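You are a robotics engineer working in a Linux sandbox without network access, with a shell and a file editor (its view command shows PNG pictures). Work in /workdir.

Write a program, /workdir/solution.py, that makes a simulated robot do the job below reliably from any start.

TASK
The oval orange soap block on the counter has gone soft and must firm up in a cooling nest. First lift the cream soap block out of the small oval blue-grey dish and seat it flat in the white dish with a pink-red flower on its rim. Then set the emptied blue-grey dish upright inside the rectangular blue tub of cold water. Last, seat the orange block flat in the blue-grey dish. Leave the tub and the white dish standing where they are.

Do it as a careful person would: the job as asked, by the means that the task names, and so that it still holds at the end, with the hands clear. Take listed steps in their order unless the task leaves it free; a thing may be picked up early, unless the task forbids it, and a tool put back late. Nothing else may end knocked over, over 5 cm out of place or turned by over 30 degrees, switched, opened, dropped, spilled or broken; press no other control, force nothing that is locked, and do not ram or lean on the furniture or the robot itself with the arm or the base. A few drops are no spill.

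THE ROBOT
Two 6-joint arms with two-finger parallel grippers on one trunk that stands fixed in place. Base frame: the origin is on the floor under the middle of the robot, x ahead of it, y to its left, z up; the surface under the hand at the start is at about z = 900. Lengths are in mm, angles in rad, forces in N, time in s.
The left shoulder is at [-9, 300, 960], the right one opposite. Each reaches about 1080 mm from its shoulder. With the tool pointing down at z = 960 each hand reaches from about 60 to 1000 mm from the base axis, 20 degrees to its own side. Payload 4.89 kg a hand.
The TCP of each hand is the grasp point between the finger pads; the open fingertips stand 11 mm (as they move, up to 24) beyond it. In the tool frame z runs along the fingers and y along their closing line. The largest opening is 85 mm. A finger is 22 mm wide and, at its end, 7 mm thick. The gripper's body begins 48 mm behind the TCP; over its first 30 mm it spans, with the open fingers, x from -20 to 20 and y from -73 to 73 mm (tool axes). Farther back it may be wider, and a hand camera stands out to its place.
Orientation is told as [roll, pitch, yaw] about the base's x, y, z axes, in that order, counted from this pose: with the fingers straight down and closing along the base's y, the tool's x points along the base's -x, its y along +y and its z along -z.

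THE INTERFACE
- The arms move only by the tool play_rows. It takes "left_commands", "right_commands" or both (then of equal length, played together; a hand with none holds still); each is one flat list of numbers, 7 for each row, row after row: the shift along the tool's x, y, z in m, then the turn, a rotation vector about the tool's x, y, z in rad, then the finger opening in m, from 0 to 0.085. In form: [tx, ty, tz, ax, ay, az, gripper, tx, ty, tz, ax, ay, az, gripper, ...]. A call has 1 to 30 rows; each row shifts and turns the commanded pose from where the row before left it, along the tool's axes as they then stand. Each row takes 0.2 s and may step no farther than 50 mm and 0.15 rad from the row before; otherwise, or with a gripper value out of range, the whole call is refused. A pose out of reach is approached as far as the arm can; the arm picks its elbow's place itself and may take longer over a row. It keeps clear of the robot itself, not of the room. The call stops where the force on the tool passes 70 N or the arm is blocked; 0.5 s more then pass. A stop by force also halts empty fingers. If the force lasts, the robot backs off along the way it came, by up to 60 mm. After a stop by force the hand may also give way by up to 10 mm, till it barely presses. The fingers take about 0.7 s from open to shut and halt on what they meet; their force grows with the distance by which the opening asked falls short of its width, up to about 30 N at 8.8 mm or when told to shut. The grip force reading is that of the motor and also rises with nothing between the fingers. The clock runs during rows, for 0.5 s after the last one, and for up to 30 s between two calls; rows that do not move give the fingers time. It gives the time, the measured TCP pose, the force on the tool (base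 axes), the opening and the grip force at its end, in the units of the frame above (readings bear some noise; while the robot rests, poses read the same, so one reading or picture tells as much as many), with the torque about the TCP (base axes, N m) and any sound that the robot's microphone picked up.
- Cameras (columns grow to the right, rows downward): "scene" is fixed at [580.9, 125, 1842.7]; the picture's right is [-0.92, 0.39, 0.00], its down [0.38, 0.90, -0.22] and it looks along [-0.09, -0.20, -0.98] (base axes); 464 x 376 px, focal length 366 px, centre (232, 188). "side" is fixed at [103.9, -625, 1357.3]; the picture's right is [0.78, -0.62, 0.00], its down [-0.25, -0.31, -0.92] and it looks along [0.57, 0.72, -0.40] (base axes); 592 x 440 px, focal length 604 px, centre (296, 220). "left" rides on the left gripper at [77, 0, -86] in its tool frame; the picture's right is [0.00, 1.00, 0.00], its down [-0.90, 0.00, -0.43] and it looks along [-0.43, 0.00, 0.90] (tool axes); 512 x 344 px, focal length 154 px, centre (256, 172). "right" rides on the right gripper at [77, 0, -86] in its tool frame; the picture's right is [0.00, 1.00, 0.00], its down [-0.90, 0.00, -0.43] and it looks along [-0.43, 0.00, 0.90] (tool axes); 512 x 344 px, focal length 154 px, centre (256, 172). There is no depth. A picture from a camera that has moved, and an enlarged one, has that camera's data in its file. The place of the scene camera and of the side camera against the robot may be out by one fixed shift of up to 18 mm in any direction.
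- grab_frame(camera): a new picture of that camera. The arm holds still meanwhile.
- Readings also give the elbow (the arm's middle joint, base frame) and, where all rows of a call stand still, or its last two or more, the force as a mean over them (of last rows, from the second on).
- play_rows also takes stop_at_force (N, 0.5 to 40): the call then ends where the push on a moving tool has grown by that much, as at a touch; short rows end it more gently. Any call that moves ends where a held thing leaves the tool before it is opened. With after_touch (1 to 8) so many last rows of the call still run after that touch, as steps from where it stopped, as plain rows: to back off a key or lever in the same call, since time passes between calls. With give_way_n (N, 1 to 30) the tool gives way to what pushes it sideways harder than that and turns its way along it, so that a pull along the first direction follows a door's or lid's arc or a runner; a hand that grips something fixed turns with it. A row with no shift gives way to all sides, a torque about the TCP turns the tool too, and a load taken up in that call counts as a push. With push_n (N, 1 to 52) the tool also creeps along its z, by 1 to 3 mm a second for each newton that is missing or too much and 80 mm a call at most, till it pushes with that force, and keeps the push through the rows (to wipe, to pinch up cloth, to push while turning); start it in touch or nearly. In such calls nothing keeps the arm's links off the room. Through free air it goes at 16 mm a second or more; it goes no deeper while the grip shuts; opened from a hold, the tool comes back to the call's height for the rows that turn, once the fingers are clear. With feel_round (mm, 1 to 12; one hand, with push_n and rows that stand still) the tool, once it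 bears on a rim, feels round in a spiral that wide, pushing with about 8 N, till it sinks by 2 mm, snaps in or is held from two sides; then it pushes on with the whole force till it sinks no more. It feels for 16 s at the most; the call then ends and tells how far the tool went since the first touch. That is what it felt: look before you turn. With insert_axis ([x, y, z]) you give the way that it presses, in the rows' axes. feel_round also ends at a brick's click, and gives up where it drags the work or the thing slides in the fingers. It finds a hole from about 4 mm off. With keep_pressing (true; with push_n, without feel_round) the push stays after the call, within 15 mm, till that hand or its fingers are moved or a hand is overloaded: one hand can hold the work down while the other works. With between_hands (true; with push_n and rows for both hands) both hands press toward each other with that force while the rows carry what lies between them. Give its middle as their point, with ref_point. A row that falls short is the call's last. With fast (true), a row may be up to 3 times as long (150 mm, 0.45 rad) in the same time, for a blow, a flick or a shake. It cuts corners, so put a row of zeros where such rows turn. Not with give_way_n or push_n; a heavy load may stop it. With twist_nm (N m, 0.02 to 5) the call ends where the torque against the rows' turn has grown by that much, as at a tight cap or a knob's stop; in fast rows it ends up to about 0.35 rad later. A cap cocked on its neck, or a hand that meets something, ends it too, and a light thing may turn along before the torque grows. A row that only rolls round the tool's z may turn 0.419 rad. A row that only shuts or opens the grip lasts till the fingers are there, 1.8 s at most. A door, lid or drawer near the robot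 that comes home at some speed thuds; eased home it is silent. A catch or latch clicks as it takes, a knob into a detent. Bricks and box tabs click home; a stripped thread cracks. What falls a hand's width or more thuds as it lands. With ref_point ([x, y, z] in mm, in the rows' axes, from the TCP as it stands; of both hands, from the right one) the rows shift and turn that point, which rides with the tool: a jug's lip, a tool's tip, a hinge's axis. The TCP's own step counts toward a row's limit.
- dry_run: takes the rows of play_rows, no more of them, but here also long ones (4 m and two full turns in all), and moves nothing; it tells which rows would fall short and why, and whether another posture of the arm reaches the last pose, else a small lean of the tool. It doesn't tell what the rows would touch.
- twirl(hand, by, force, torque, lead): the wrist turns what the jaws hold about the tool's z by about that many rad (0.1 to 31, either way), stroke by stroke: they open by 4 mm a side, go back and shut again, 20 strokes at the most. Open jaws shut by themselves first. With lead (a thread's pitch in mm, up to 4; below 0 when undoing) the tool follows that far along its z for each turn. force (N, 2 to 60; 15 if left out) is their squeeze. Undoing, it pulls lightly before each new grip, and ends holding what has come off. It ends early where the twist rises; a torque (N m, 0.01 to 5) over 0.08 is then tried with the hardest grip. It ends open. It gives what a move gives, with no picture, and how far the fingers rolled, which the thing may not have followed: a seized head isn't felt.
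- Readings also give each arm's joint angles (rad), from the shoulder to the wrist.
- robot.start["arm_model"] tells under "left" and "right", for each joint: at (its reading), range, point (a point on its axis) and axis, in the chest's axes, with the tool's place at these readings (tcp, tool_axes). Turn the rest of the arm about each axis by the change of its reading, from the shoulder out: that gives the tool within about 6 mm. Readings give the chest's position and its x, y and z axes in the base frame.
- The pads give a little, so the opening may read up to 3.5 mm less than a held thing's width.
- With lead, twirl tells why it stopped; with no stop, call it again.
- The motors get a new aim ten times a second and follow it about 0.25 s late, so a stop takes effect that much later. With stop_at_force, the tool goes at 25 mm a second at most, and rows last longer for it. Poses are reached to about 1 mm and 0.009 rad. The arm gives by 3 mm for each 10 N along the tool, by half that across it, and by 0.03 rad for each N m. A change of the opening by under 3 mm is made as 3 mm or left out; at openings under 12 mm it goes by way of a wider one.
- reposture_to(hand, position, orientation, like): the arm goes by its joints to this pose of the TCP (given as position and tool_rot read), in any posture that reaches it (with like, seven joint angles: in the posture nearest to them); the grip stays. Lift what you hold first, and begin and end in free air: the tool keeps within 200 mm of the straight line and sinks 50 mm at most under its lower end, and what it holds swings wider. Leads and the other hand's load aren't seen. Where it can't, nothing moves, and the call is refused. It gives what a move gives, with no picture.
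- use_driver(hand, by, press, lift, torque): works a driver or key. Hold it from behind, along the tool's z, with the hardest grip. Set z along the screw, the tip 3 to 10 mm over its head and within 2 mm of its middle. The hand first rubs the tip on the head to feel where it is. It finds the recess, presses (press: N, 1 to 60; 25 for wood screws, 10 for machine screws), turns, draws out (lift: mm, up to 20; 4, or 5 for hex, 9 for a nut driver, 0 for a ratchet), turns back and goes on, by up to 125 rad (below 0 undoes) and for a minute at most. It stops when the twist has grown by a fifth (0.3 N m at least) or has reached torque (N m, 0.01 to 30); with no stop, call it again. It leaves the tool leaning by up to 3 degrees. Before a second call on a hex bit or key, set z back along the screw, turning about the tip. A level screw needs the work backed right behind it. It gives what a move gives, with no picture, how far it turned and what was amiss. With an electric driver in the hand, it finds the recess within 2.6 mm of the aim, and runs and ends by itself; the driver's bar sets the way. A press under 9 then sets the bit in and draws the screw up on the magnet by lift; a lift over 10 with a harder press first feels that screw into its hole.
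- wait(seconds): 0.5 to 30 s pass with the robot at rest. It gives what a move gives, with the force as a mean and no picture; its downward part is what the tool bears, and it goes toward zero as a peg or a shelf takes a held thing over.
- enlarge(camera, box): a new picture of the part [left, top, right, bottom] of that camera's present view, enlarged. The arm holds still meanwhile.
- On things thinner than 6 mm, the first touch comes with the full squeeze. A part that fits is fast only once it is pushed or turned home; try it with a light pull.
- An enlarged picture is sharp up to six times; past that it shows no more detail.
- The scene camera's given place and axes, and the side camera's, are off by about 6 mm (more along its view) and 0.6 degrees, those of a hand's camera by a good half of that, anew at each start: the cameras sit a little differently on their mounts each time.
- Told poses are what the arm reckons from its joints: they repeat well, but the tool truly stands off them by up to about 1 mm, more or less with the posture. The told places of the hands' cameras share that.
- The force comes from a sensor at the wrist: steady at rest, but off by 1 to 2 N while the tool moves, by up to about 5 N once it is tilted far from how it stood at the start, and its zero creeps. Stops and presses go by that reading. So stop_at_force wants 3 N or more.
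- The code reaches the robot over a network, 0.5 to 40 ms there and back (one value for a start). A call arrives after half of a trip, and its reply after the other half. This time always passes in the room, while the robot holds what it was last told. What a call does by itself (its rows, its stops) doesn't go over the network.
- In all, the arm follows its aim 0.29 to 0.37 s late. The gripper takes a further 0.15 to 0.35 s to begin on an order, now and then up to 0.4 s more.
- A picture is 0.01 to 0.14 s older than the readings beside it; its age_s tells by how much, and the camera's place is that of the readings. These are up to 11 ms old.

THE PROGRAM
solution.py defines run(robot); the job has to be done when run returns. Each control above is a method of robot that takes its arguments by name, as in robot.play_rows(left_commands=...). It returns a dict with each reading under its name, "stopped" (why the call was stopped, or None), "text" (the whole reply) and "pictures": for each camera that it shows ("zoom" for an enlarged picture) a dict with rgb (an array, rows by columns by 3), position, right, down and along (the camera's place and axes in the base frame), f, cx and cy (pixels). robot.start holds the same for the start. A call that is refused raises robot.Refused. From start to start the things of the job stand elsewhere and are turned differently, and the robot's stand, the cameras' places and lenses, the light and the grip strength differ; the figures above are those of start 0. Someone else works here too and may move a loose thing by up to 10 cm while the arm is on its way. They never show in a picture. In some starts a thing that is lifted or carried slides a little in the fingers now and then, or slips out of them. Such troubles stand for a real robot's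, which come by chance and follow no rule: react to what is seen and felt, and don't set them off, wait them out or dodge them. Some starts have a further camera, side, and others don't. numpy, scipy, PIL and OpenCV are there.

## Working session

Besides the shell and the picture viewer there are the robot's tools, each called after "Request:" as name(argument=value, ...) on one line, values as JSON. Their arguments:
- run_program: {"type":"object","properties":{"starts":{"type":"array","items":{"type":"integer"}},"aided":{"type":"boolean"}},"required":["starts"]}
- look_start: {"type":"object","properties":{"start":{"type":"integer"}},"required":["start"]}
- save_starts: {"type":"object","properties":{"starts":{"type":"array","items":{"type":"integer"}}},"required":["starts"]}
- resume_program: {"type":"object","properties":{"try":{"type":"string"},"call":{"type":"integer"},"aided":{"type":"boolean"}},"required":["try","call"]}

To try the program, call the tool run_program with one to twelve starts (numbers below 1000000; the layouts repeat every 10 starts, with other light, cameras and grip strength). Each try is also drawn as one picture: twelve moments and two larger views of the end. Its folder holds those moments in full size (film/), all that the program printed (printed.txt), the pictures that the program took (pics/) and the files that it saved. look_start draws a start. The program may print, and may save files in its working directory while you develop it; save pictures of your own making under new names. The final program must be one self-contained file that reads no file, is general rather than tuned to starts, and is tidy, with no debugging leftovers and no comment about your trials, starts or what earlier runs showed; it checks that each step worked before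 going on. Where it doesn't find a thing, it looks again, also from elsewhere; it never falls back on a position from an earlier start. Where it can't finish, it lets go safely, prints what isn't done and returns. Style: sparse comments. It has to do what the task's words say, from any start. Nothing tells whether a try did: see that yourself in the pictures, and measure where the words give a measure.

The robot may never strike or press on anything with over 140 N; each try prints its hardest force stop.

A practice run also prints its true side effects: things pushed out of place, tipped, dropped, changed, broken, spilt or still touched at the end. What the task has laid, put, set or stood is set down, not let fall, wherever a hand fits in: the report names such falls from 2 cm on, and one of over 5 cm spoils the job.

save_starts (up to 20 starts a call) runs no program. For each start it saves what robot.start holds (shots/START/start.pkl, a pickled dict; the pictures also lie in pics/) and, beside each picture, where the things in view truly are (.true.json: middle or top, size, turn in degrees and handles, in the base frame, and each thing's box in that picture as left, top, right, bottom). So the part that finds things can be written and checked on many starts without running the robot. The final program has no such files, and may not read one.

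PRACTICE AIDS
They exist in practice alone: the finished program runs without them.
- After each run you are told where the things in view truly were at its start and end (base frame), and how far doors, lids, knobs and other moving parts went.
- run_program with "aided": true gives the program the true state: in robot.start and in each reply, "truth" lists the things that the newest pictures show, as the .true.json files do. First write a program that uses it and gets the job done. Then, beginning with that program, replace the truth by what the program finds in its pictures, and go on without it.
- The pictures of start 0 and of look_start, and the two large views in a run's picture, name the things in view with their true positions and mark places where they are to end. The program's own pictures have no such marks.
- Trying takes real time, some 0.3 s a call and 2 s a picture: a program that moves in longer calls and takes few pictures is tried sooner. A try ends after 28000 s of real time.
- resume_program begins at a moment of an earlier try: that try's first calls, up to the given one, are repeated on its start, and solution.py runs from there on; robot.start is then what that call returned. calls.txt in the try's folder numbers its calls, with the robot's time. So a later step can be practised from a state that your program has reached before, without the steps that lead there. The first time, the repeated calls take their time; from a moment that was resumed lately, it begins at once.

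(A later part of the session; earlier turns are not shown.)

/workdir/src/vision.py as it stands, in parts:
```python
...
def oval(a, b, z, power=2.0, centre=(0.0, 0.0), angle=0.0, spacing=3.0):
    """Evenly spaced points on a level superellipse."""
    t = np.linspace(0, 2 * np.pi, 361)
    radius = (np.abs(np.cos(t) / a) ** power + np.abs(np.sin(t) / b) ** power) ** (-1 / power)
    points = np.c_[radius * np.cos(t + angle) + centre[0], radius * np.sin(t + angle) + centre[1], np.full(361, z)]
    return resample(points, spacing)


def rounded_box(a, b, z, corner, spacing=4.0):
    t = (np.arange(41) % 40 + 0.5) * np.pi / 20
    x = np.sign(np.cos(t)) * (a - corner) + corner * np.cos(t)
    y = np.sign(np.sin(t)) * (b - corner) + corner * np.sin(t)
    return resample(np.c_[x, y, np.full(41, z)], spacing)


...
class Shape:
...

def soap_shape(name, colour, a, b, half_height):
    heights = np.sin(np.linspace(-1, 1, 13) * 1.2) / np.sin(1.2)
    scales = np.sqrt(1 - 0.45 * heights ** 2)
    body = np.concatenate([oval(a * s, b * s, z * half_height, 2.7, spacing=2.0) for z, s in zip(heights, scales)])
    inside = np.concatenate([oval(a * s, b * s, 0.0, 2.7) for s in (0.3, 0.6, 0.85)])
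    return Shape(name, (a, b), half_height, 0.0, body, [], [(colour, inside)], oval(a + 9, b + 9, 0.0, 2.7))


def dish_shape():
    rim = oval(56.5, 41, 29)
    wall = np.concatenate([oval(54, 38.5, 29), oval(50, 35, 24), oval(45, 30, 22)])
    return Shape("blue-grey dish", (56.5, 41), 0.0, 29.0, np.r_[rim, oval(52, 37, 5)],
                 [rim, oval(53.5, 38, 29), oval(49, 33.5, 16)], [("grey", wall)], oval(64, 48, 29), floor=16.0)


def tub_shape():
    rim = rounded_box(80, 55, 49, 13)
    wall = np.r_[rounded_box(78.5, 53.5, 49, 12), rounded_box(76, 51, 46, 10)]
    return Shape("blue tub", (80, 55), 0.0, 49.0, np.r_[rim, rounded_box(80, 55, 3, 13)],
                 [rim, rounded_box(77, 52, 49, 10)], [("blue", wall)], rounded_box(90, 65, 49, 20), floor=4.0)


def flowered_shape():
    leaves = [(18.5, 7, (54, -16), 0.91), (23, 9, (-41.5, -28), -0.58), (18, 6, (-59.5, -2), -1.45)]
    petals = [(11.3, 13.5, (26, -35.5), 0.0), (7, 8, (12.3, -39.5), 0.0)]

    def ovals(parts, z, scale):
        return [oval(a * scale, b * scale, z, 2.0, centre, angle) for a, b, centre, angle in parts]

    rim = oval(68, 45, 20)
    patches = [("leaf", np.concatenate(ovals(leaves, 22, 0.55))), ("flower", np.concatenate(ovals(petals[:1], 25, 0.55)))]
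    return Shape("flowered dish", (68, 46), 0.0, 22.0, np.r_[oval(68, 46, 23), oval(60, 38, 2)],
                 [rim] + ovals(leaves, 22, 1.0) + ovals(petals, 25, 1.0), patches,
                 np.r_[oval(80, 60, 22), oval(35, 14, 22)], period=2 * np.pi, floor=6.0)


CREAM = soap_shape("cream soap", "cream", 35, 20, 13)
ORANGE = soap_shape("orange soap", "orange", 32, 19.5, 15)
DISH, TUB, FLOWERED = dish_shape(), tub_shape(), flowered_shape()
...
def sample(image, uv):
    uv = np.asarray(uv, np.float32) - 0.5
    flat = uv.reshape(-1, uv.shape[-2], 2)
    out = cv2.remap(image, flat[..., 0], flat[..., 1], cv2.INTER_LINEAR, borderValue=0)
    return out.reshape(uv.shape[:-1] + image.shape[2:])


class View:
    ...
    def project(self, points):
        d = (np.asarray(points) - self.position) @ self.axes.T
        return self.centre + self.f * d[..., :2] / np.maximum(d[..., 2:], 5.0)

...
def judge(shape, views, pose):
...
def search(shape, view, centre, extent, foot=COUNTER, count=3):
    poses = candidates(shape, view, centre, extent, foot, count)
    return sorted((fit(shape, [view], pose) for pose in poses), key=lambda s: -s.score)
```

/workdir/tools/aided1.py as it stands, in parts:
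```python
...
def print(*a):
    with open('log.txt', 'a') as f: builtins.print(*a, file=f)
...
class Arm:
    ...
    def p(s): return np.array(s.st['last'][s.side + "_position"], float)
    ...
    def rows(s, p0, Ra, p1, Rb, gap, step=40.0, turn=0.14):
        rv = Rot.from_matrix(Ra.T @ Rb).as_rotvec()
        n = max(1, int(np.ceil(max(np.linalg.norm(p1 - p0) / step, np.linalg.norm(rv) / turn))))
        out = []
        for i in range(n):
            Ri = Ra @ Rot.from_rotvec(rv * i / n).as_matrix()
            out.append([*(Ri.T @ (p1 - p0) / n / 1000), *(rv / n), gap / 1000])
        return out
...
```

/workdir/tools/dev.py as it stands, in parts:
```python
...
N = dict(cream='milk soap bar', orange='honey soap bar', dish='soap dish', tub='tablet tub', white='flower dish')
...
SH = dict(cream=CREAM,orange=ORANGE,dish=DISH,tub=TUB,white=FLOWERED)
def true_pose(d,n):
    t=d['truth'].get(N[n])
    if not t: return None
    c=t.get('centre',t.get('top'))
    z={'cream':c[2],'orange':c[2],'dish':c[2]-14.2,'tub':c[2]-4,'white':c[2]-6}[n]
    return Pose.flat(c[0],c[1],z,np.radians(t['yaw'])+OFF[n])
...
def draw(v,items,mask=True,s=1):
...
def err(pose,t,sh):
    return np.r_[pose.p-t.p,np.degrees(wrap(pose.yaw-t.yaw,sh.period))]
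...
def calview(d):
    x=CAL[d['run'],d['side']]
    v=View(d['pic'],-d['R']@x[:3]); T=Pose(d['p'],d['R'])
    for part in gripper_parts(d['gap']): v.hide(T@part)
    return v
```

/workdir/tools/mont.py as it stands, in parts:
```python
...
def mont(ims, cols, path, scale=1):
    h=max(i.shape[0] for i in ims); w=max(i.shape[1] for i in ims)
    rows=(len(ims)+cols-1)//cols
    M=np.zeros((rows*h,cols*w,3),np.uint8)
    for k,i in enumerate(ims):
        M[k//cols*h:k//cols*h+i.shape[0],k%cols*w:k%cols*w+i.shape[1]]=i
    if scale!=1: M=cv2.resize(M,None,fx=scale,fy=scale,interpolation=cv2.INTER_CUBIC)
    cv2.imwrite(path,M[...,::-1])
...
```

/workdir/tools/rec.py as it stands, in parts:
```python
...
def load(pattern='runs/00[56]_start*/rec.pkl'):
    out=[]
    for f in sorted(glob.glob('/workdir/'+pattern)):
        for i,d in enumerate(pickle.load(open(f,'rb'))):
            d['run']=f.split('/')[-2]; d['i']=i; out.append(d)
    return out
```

```bash
cd /workdir; cat tools/rec.py tools/mont.py tools/t1.py tools/t3.py; cat shots/0/pics/*scene*.true.json | head -c 5000
```

```text
import pickle, glob, numpy as np
def load(pattern='runs/00[56]_start*/rec.pkl'):
    out=[]
    for f in sorted(glob.glob('/workdir/'+pattern)):
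        for i,d in enumerate(pickle.load(open(f,'rb'))):
            d['run']=f.split('/')[-2]; d['i']=i; out.append(d)
    return out
import pickle, sys, numpy as np, cv2
def mont(ims, cols, path, scale=1):
    h=max(i.shape[0] for i in ims); w=max(i.shape[1] for i in ims)
    rows=(len(ims)+cols-1)//cols
    M=np.zeros((rows*h,cols*w,3),np.uint8)
    for k,i in enumerate(ims):
        M[k//cols*h:k//cols*h+i.shape[0],k%cols*w:k%cols*w+i.shape[1]]=i
    if scale!=1: M=cv2.resize(M,None,fx=scale,fy=scale,interpolation=cv2.INTER_CUBIC)
    cv2.imwrite(path,M[...,::-1])
if __name__=='__main__':
    cam=sys.argv[1]; ims=[]
    for s in sys.argv[4:]:
        d=pickle.load(open(f'shots/{s}/start.pkl','rb'))
        im=d['pictures'][cam]['rgb'].copy(); cv2.putText(im,s,(5,20),0,0.7,(255,0,0),2); ims.append(im)
    mont(ims,int(sys.argv[3]),sys.argv[2])
from dev import *
R=load(); ims=[]
pick=[('flip','white',3),('flip','dish',6),('flip','tub',9),('hover','cream',2),('close','orange',5),('over','tub',5)]
for tag,n,k in pick:
    d=[d for d in R if d['tag']==tag and d['thing']==n][k]
    t0=time.time(); v=view_of(d); t=true_pose(d,n); t1=time.time()
    s=search(SH[n],v,t.p[:2],(60,60),t.p[2]-SH[n].rest)
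    print(tag,n,'%.2f %.2f'%(t1-t0,time.time()-t1),err(s[0].pose,t,SH[n]).round(1),[(round(float(x.edge),2),round(float(x.colour),2),round(float(x.seen),2)) for x in s])
    ims.append(draw(v,[(SH[n],s[0].pose,(255,0,0))]))
mont(ims,3,'/workdir/out/a.png')
from dev import *
R=load(); ims=[]
pick=[('flip','dish',4),('close','dish',3),('hover','dish',8),('done','tub',5),('done','tub',3),('lifted','dish',4)]
for tag,n,k in pick:
    d=[d for d in R if d['tag']==tag and d['thing']==n][k]
    v=calview(d); t=true_pose(d,'dish')
    c=v.project(t.p+[0,0,25]); r=int(70*v.scale(t.p+[0,0,25]))
    M=np.float32([[260/r,0,260-c[0]*260/r],[0,260/r,230-c[1]*260/r]])
    im=cv2.warpAffine(np.clip(v.rgb*min(2.5,220/np.percentile(v.rgb,90)),0,255).astype(np.uint8),M+np.float32([[0,0,130/r-.5],[0,0,130/r-.5]]),(520,460),flags=cv2.INTER_CUBIC)
    for u in v.project(v.contour(DISH,t)[0])[::2]:
        u=M@np.r_[u,1]; cv2.circle(im,(int(u[0]),int(u[1])),1,(255,0,0),-1)
    ims.append(im)
mont(ims,3,'/workdir/out/a.png')
{"time_s": 0.0, "things": [{"name": "milk soap bar", "centre": [580.0, 20.0, 929.0], "size": [70.0, 40.0, 26.0], "yaw": 178.0, "tilt": 0, "foot_top_z": [916.0, 942.0], "box": [206, 225, 234, 245]}, {"name": "flower dish", "top": [631.0, 224.0, 906.0], "size": [55.0, 85.0], "yaw": 108.0}, {"name": "soap dish", "centre": [580.0, 20.0, 914.0], "size": [82.0, 113.0, 29.0], "yaw": 90.0, "tilt": 0, "foot_top_z": [900.0, 929.0], "box": [198, 217, 243, 253]}, {"name": "tablet tub", "top": [691.0, -216.0, 904.0], "size": [152.0, 102.0], "yaw": 177.0}, {"name": "honey soap bar", "centre": [618.0, -327.0, 915.0], "size": [64.0, 39.0, 30.0], "yaw": 4.0, "tilt": 0, "foot_top_z": [900.0, 930.0], "box": [147, 115, 170, 133]}, {"name": "grey dish", "top": [580.0, 20.0, 916.0], "size": [53.0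, 77.0], "yaw": 90.0}, {"name": "laundry tablet tub", "centre": [691.0, -216.0, 925.0], "size": [160.0, 110.0, 50.0], "yaw": 177.0, "tilt": 0, "foot_top_z": [900.0, 950.0], "box": [110, 139, 182, 198]}, {"name": "clothes peg jaw", "centre": [517.0, -448.0, 905.0], "handles": [[533.0, -423.0, 905.0]], "moves": "turns", "axis": [0.0, 0.0, -1.0], "pivot": [520.0, -448.0, 905.0], "now": -0.0, "shut_open": [0.0, 11.0]}, {"name": "clothes peg", "centre": [522.0, -452.0, 905.0], "size": [72.0, 6.0, 10.0], "yaw": -130.0, "tilt": 0, "foot_top_z": [900.0, 910.0]}, {"name": "heated roller", "centre": [802.0, -329.0, 973.0], "size": [34.0, 32.0, 58.0], "yaw": -90.0, "tilt": 0, "foot_top_z": [944.0, 1002.0], "box": [75, 130, 97, 151]}, {"name": "heated roller", "centre": [679.0, -460.0, 929.0], "size": [34.0, 32.0, 58.0], "yaw": -90.0, "tilt": 0, "foot_top_z": [900.0, 958.0], "box": [111, 77, 129, 99]}, {"name": "straightener top arm", "centre": [773.0, -90.0, 945.0], "handles": [[792.0, -90.0, 950.0]], "moves": "turns", "axis": [0.0, 1.0, 0.0], "pivot": [889.0, -90.0, 926.0], "now": 9.0, "shut_open": [0.0, 9.0], "box": [90, 201, 172, 247]}, {"name": "heated roller", "centre": [802.0, -383.0, 973.0], "size": [34.0, 32.0, 58.0], "yaw": -90.0, "tilt": 0, "foot_top_z": [944.0, 1002.0], "box": [68, 111, 91, 132]}, {"name": "roller heater lid", "centre": [828.0, -410.0, 1007.0], "handles": [[754.0, -410.0, 972.0]], "moves": "turns", "axis": [0.0, 1.0, 0.0], "pivot": [896.0, -410.0, 963.0], "now": -0.0, "shut_open": [0.0, 100.0], "box": [21, 62, 105, 167]}, {"name": "heated roller", "centre": [802.0, -437.0, 973.0], "size": [34.0, 32.0, 58.0], "yaw": -90.0, "tilt": 0, "foot_top_z": [944.0, 1002.0], "box": [62, 93, 84, 114]}, {"name": "clothes peg", "centre": [552.0, -549.0, 905.0], "size":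 [72.0, 6.0, 10.0], "yaw": -70.0, "tilt": 0, "foot_top_z": [900.0, 910.0], "box": [146, 41, 162, 61]}]}
```

View /workdir/runs/005_start0/film.png

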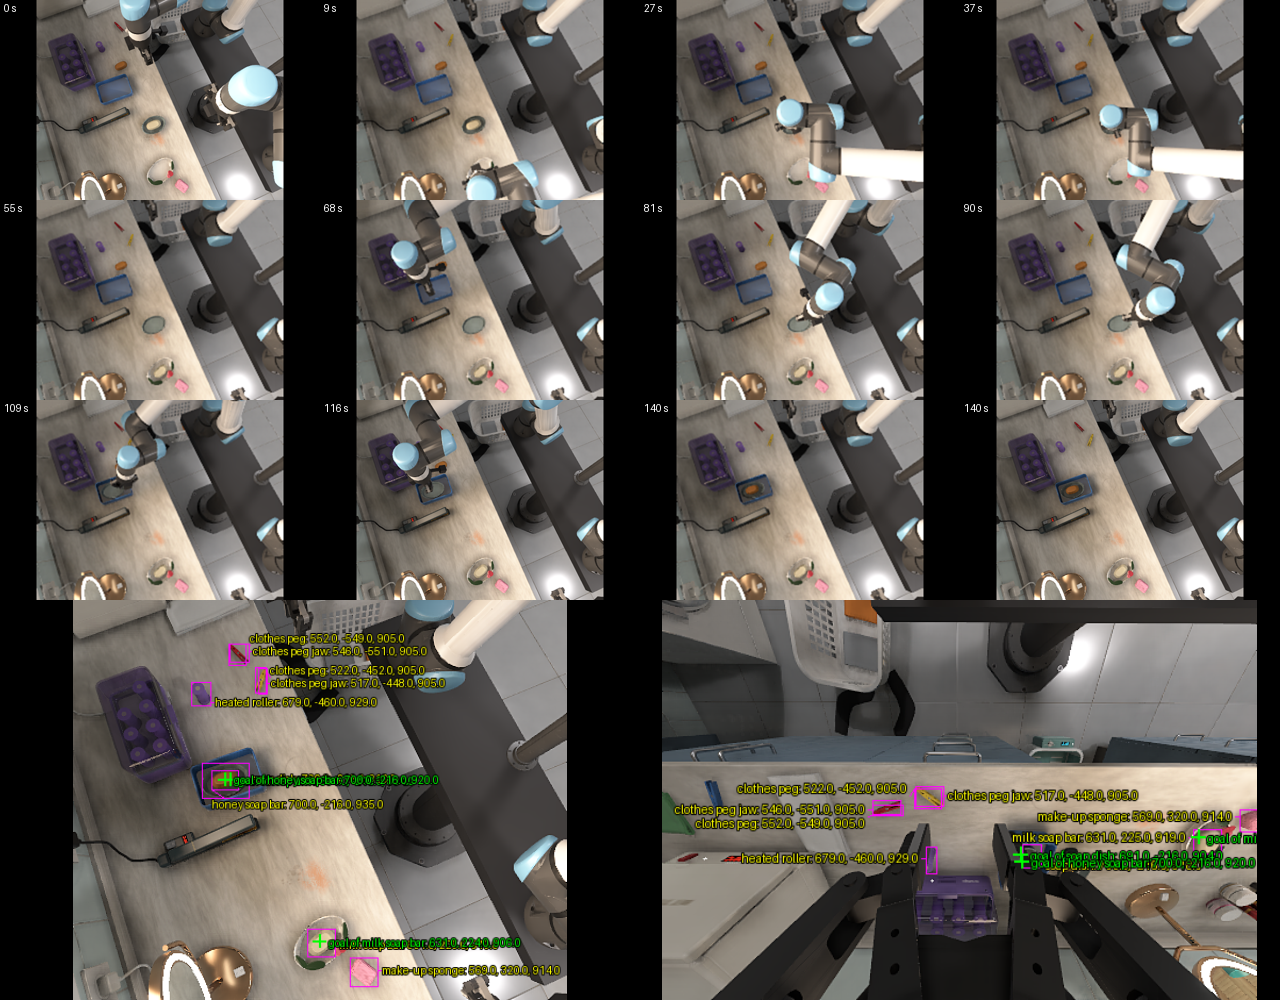

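```bash
cd /workdir; python - <<'E'
import re
s=open('src/vision.py').read()
s=s.replace('''def soap_shape(name, colour, a, b, half_height):
    heights = np.sin(np.linspace(-1, 1, 13) * 1.2) / np.sin(1.2)
    scales = np.sqrt(1 - 0.45 * heights ** 2)
''','''def soap_shape(name, colour, a, b, half_height, taper):
    heights = np.sin(np.linspace(-1, 1, 13) * 1.2) / np.sin(1.2)
    scales = 1 - taper * heights ** 2
''')
s=s.replace('''    rim = oval(56.5, 41, 29)
''','''    rim = oval(57, 40.6, 29.3)
''')
s=s.replace('''(56.5, 41), 0.0, 29.0, np.r_[rim, oval(52, 37, 5)],
                 [rim, oval(53.5, 38, 29), oval(49, 33.5, 16)], [("grey", wall)]''','''(57, 41), 0.0, 29.0, np.r_[rim, oval(53, 35.6, 3.3)],
                 [rim, oval(49, 33.7, 16.2)], [("grey", wall)]''')
s=s.replace('''    rim = rounded_box(80, 55, 49, 13)''','''    rim = rounded_box(80, 55.2, 49, 14)''')
s=s.replace('''np.r_[rim, rounded_box(80, 55, 3, 13)],
                 [rim, rounded_box(77, 52, 49, 10)]''','''np.r_[rim, rounded_box(80, 53.5, 3, 14)],
                 [rim, rounded_box(76.2, 51.7, 49.6, 11)]''')
s=s.replace('''    leaves = [(18.5, 7, (54, -16), 0.91), (23, 9, (-41.5, -28), -0.58), (18, 6, (-59.5, -2), -1.45)]
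    petals = [(11.3, 13.5, (26, -35.5), 0.0), (7, 8, (12.3, -39.5), 0.0)]
''','''    leaves = [(18.5, 7, (55, -16.5), 0.91), (22.3, 8.9, (-42.6, -27.9), -0.55), (18, 6, (-60.5, -2), -1.45)]
    petals = [(11.2, 13.7, (26.2, -36.1), 0.16), (6.8, 8.5, (12.2, -39.5), 0.1)]
''')
s=s.replace('''    rim = oval(68, 45, 20)
    patches = [("leaf", np.concatenate(ovals(leaves, 22, 0.55)))''','''    rim = oval(69.5, 45.5, 23)
    patches = [("leaf", np.concatenate(ovals(leaves, 24, 0.55)))''')
s=s.replace('''(68, 46), 0.0, 22.0, np.r_[oval(68, 46, 23), oval(60, 38, 2)],
                 [rim] + ovals(leaves, 22, 1.0)''','''(69, 46), 0.0, 24.0, np.r_[rim, oval(60, 38, 2)],
                 [rim] + ovals(leaves, 24, 1.0)''')
s=s.replace('"cream", 35, 20, 13)','"cream", 35, 20, 13, 0.32)').replace('"orange", 32, 19.5, 15)','"orange", 31.5, 19.5, 15, 0.27)')
open('src/vision.py','w').write(s)
E
cd tools; python t2.py -v; python t1.py
```

```text
('005_start0', 'left') [-3.3 -1.2 -3.6] [ 0.01 -0.01  0.01]
('005_start0', 'right') [-1.7  1.7 -2.7] [-0.04  0.01  0.06]
('005_start1', 'left') [ 0.4  0.8 -4.2] [-0.06  0.05 -0.01]
('005_start1', 'right') [ 3.2 -2.1 -6.8] [-0.    0.01  0.04]
('005_start2', 'left') [-2.6 -4.8  4.5] [0.01 0.02 0.04]
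('005_start2', 'right') [ 2.4 -5.1  1.9] [0.1  0.04 0.08]
('005_start3', 'left') [-1.1  2.4 -1.2] [-0.07  0.08 -0.02]
('005_start3', 'right') [-1.1  2.5 -0.1] [-0.   -0.03  0.  ]
('006_start4', 'left') [-1.6  0.9 -0.3] [-0.03  0.06 -0.01]
('006_start4', 'right') [ 0.8  1.8 -1.3] [-0.15  0.06 -0.03]
('006_start5', 'left') [-2.2  1.5  1.3] [-0.01  0.06 -0.01]
('006_start5', 'right') [-2.4  0.4  3.3] [-0.05 -0.07  0.04]
('006_start6', 'left') [-0.8 -2.1  2.9] [0.12 0.04 0.02]
('006_start6', 'right') [ 3.6 -1.4 -5.3] [ 0.03  0.02 -0.01]
('006_start7', 'left') [ 4.1 -1.9 -5.7] [-0.01  0.03  0.02]
('006_start7', 'right') [0.3 1.4 3.6] [-0.02  0.08  0.03]
('006_start8', 'left') [-4.7 -1.7  2.8] [ 0.07 -0.04  0.01]
('006_start8', 'right') [ 0.5 -1.1  0.9] [-0.01  0.07  0.07]
('006_start9', 'left') [-5.1  0.5  0.4] [-0.02 -0.08 -0.  ]
('006_start9', 'right') [-0.4 -0.  -2.5] [-0.05  0.01 -0.03]
cream 50 median [-0.2  0.1  0.2  0. ] p90 [0.7 0.8 0.8 0.4] max [1.2 1.4 1.5 0.7] edge [0.5  0.58 0.67] col [0.9  0.94 0.97]
orange 34 median [ 0.4 -0.  -0.8  0. ] p90 [1.2 0.8 2.1 1. ] max [2.1 5.5 3.6 1.7] edge [0.57 0.61 0.72] col [0.79 0.9  0.94]
dish 90 median [-0.   0.2 -0.2  0.1] p90 [2.5 1.4 2.6 3.2] max [9.2 8.7 5.5 6. ] edge [0.27 0.35 0.48] col [0.12 0.79 0.94]
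tub 30 median [ 0.3 -0.2  0.4  0. ] p90 [1.4 1.1 1.2 0.6] max [1.8 2.6 3.4 0.7] edge [0.53 0.58 0.67] col [0.9  0.93 0.96]
white 30 median [0.1 0.  0.5 0.6] p90 [0.9 1.  1.6 1. ] max [1.3 1.6 2.1 1.6] edge [0.49 0.52 0.56] col [0.45 0.58 0.79]
flip white 0.02 0.20 [-0.9 -1.2  3.4 -0.1] [(0.52, 0.77, 1.0), (0.52, 0.77, 1.0), (0.34, 0.68, 1.0)]
flip dish 0.03 0.09 [ 1.7 -1.   0.8 -0.7] [(0.51, 0.97, 1.0), (0.49, 0.94, 1.0), (0.47, 0.95, 1.0)]
flip tub 0.02 0.11 [-3.3 -1.   2.3  0.2] [(0.71, 0.97, 1.0), (0.71, 0.97, 1.0), (0.53, 0.71, 0.71)]
hover cream 0.02 0.07 [ 2.4 -5.4 -3.7 -0.4] [(0.7, 0.95, 1.0), (0.34, 0.75, 1.0), (0.33, 0.68, 1.0)]
close orange 0.02 0.07 [-0.1  1.9  0.2  0.5] [(0.78, 0.94, 1.0), (0.78, 0.94, 1.0), (0.78, 0.94, 1.0)]
over tub 0.02 0.11 [ 3.6 -0.5 -2.2  0.3] [(0.49, 0.65, 0.73), (0.42, 0.66, 0.58), (0.37, 0.6, 0.73)]
```

```bash
cd /workdir/tools; cat > t5.py <<'E'
from dev import *
R=load(); ims=[]; rows=[]
for d in R:
    if d['tag'] not in('flip','close','hover','done','at') or not d['thing']: continue
    names={'cream':['dish'] if d['tag']!='at' else [],'white':[],'tub':(['dish'] if d['tag']=='done' else []),'dish':['dish'],'orange':[]}[d['thing']]
    for n in names:
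        v=calview(d); t=true_pose(d,n)
        if d['truth'][N[n]]['at']!=d['t']: continue
        S=search(SH[n],v,t.p[:2],(30,30),t.p[2]-SH[n].rest,count=3); s=S[0]
        e=err(s.pose,t,SH[n]); rows.append((d['tag'],d['thing'],*e))
        if np.hypot(*e[:2])>2.2 or abs(e[3])>3:
            j=judge(DISH,[v],t)
            print(d['run'],d['i'],d['tag'],d['thing'],e.round(1),'%.2f %.2f %.2f | %.2f %.2f'%(s.edge,s.colour,s.seen,j.edge,j.colour))
            ims.append(draw(v,[(DISH,t,(0,255,0)),(DISH,s.pose,(255,0,0))]))
for key in sorted({r[:2] for r in rows}):
    e=np.array([r[2:] for r in rows if r[:2]==key]); print(key,len(e),np.median(np.abs(e),0).round(1),np.abs(e).max(0).round(1))
mont(ims[:9],3,'/workdir/out/a.png')
E
python t5.py
```

```text
005_start0 21 close dish [-2.2  1.1  2.4  0.1] 0.48 0.94 0.85 | 0.40 0.94
005_start0 22 hover dish [ 0.6 -1.9  1.6  3.9] 0.46 0.92 0.87 | 0.36 0.91
005_start0 23 at dish [-1.  -2.7  2.6  1.1] 0.45 0.84 0.76 | 0.34 0.85
005_start0 27 close dish [-2.4  0.9  2.4  0.3] 0.50 0.93 0.87 | 0.47 0.92
005_start0 28 hover dish [ 0.6 -2.3  1.3  3.9] 0.45 0.88 0.87 | 0.35 0.88
005_start0 29 at dish [-1.6 -2.3  2.9  1.3] 0.45 0.79 0.75 | 0.33 0.79
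005_start1 21 close dish [-3.1 -0.4  2.8 -0.7] 0.55 0.98 0.88 | 0.52 0.98
005_start1 22 hover dish [-1.8  0.4  2.5 -3.7] 0.50 0.97 0.84 | 0.37 0.97
005_start1 23 at dish [-3.9  0.9  3.7 -1.5] 0.46 0.96 0.74 | 0.34 0.96
005_start2 22 hover dish [ 0.5 -1.3  1.3 -3.1] 0.34 0.92 0.80 | 0.25 0.93
005_start3 22 hover dish [ 0.1 -8.5  3.8  0.2] 0.44 0.97 0.81 | 0.19 0.92
005_start3 24 close dish [-2.4  0.   1.3  0.1] 0.46 0.98 0.87 | 0.42 0.98
005_start3 25 hover dish [-3.5 -1.2  3.7  1. ] 0.44 0.98 0.83 | 0.36 0.97
005_start3 26 at dish [-3.3 -1.3  3.   1.1] 0.42 0.96 0.75 | 0.37 0.96
006_start4 21 close dish [-2.8  0.8  1.1  1.1] 0.45 0.95 0.85 | 0.36 0.95
006_start4 23 at dish [-2.8  1.4  3.6  0. ] 0.41 0.93 0.74 | 0.32 0.93
006_start4 29 done tub [-1.5 -2.9 -0.4 -0.2] 0.42 0.97 0.77 | 0.36 0.96
006_start4 44 done dish [-2.2 -3.2 -1.2  2.1] 0.40 0.73 1.00 | 0.34 0.80
006_start5 40 done dish [-0.2 -5.8 -4.3  2. ] 0.38 0.91 0.99 | 0.33 0.91
006_start6 5 flip dish [ 0.1 -0.1 -1.5  3.5] 0.52 0.97 1.00 | 0.48 0.97
006_start6 27 close dish [ 0.2 -0.1  0.5  3.2] 0.45 0.96 0.84 | 0.39 0.96
006_start6 35 done tub [-1.   2.6 -1.1  0.9] 0.36 0.94 0.77 | 0.30 0.96
006_start6 46 done dish [ 2.1 -3.9 -3.6  3.2] 0.34 0.90 1.00 | 0.27 0.90
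006_start7 23 at dish [-2.4 -1.5  1.9  1.2] 0.50 0.93 0.74 | 0.46 0.94
006_start8 8 close cream [ 1.4 -0.7 -1.8  3.5] 0.53 0.95 1.00 | 0.46 0.95
006_start8 21 close dish [ 0.2 -0.8  0.3  3.2] 0.38 0.13 0.83 | 0.32 0.13
006_start8 22 hover dish [-8.7 -8.9  0.2  1.8] 0.35 0.13 0.73 | 0.13 0.11
006_start8 25 hover dish [ 0.3 -2.3  0.6  1.1] 0.33 0.12 0.86 | 0.28 0.11
006_start8 26 at dish [-0.1 -2.4  1.3  0.3] 0.29 0.12 0.74 | 0.26 0.11
006_start8 43 done dish [-0.5  2.2 -0.3  0.2] 0.27 0.29 1.00 | 0.20 0.26
006_start9 21 close dish [-2.   1.   2.3  0.3] 0.51 0.95 0.87 | 0.44 0.95
006_start9 22 hover dish [ 0.4  1.4  1.7 -3.3] 0.50 0.90 0.86 | 0.37 0.90
006_start9 23 at dish [-1.4  2.   2.8 -1.2] 0.44 0.88 0.74 | 0.31 0.87
('at', 'dish') 13 [1.6 1.4 2.6 0.9] [3.9 2.7 3.7 1.5]
('close', 'cream') 10 [1.5 0.3 1.2 0.6] [1.9 1.1 2.2 3.5]
('close', 'dish') 15 [1.5 0.4 1.3 0.7] [3.1 1.4 2.8 3.2]
('done', 'dish') 10 [0.4 1.  1.3 0.5] [2.2 5.8 4.3 3.2]
('done', 'tub') 10 [0.9 1.2 1.1 0.3] [1.6 2.9 2.6 1.4]
('flip', 'dish') 20 [1.3 0.5 0.4 0.7] [2.1 1.7 1.7 3.5]
('hover', 'cream') 10 [1.3 0.1 0.8 0.5] [1.9 0.7 2.4 2.4]
('hover', 'dish') 15 [0.5 1.2 1.6 1.7] [8.7 8.9 3.8 3.9]
```

View /workdir/out/a.png

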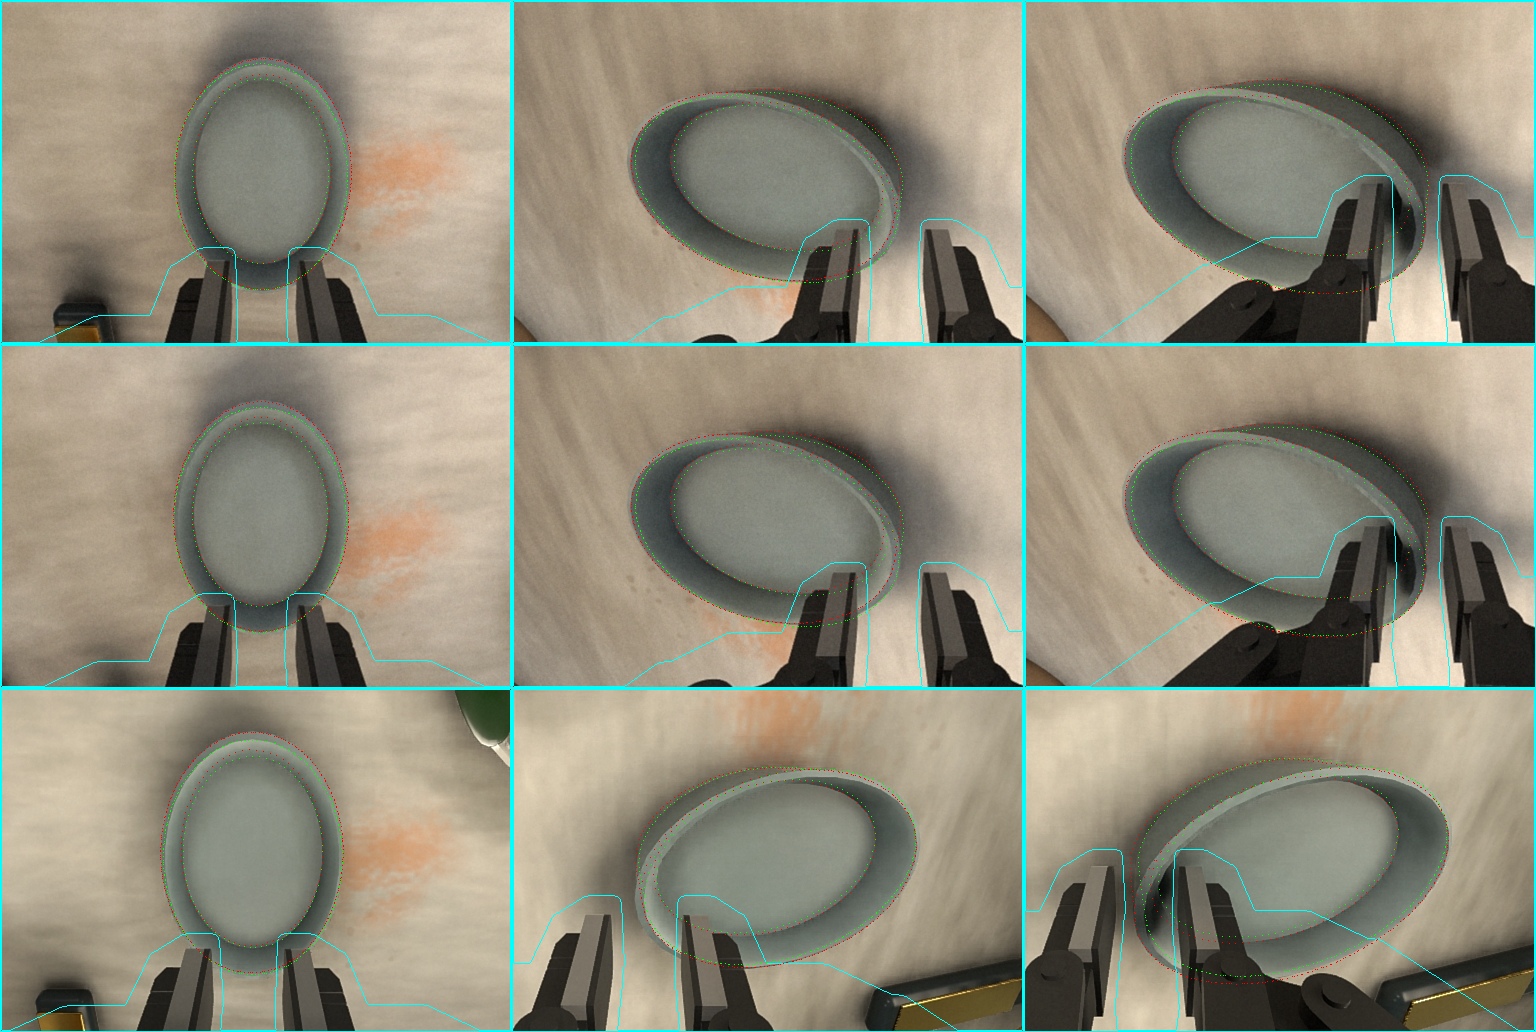

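```bash
cd /workdir/tools; cat > t6.py <<'E'
from dev import *
R=load(); ims=[]
for d in R:
    if d['run']=='006_start8' and d['i'] in (5,8,21,22,26,43):
        v=calview(d); t=true_pose(d,'dish'); uv=v.project(t@DISH.patches[0][1]); vis=sample(v.visible,uv)>.5
        print(d['i'],d['side'],np.median(sample(v.hue,uv)[vis],0),np.median(sample(v.light,uv)[vis]), np.median(v.rgb.reshape(-1,3),0))
        ims.append(d['pic']['rgb'])
mont(ims,3,'/workdir/out/a.png')
for run in sorted({d['run'] for d in R}):
    for d in R:
        if d['run']==run and d['tag']=='close' and d['thing'] in('dish','cream'):
            v=calview(d); t=true_pose(d,'dish'); uv=v.project(t@DISH.patches[0][1]); vis=sample(v.visible,uv)>.5
            print(run,d['side'],np.median(sample(v.hue,uv)[vis],0).round(2),np.median(sample(v.light,uv)[vis]).round(2),np.median(v.rgb.reshape(-1,3),0))
E
python t6.py
```

```text
5 left [-0.11687375  0.05421481] -0.7742489 [138. 125. 112.]
8 left [-0.11676929  0.05420863] -0.75834703 [126. 116. 109.]
21 right [-0.00510302 -0.00032555] -0.18614 [126.  99.  84.]
22 right [-0.00134231 -0.00350733] 0.031171568 [132. 103.  85.]
26 right [-0.00260368 -0.00098492] -0.2203303 [92. 73. 59.]
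43 right [-0.03703456 -0.01206565] -0.3711855 [81. 62. 54.]
005_start0 left [-0.11  0.04] -0.62 [152. 134. 115.]
005_start0 right [-0.12  0.04] -0.45 [146. 132. 114.]
005_start0 right [-0.11  0.04] -0.47 [161. 147. 126.]
005_start1 left [-0.11  0.04] -0.61 [171. 158. 134.]
005_start1 right [-0.12  0.05] -0.44 [163. 151. 130.]
005_start2 left [-0.12  0.05] -0.62 [130. 121. 114.]
005_start2 right [-0.13  0.06] -0.44 [137. 135. 134.]
005_start3 left [-0.12  0.05] -0.65 [185. 179. 166.]
005_start3 right [-0.13  0.05] -0.49 [169. 169. 158.]
005_start3 right [-0.13  0.05] -0.5 [185. 186. 174.]
006_start4 left [-0.12  0.06] -0.7 [135. 133. 136.]
006_start4 right [-0.13  0.07] -0.52 [118. 124. 125.]
006_start5 left [-0.13  0.06] -0.8 [106. 102. 101.]
006_start5 right [-0.14  0.07] -0.6 [ 94. 103. 109.]
006_start6 left [-0.12  0.05] -0.76 [120. 115. 105.]
006_start6 right [-0.13  0.06] -0.51 [92. 90. 88.]
006_start6 right [-0.13  0.06] -0.5 [92. 90. 88.]
006_start7 left [-0.12  0.05] -0.54 [128. 130. 135.]
006_start7 right [-0.12  0.06] -0.29 [135. 142. 143.]
006_start7 right [-0.12  0.06] -0.29 [129. 135. 137.]
006_start8 left [-0.12  0.05] -0.76 [126. 116. 109.]
006_start8 right [-0.01 -0.  ] -0.19 [126.  99.  84.]
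006_start8 right [-0.01  0.  ] -0.19 [139. 106.  86.]
006_start9 left [-0.11  0.04] -0.58 [149.  146.5 137. ]
006_start9 right [-0.12  0.05] -0.42 [125. 130. 129.]
```

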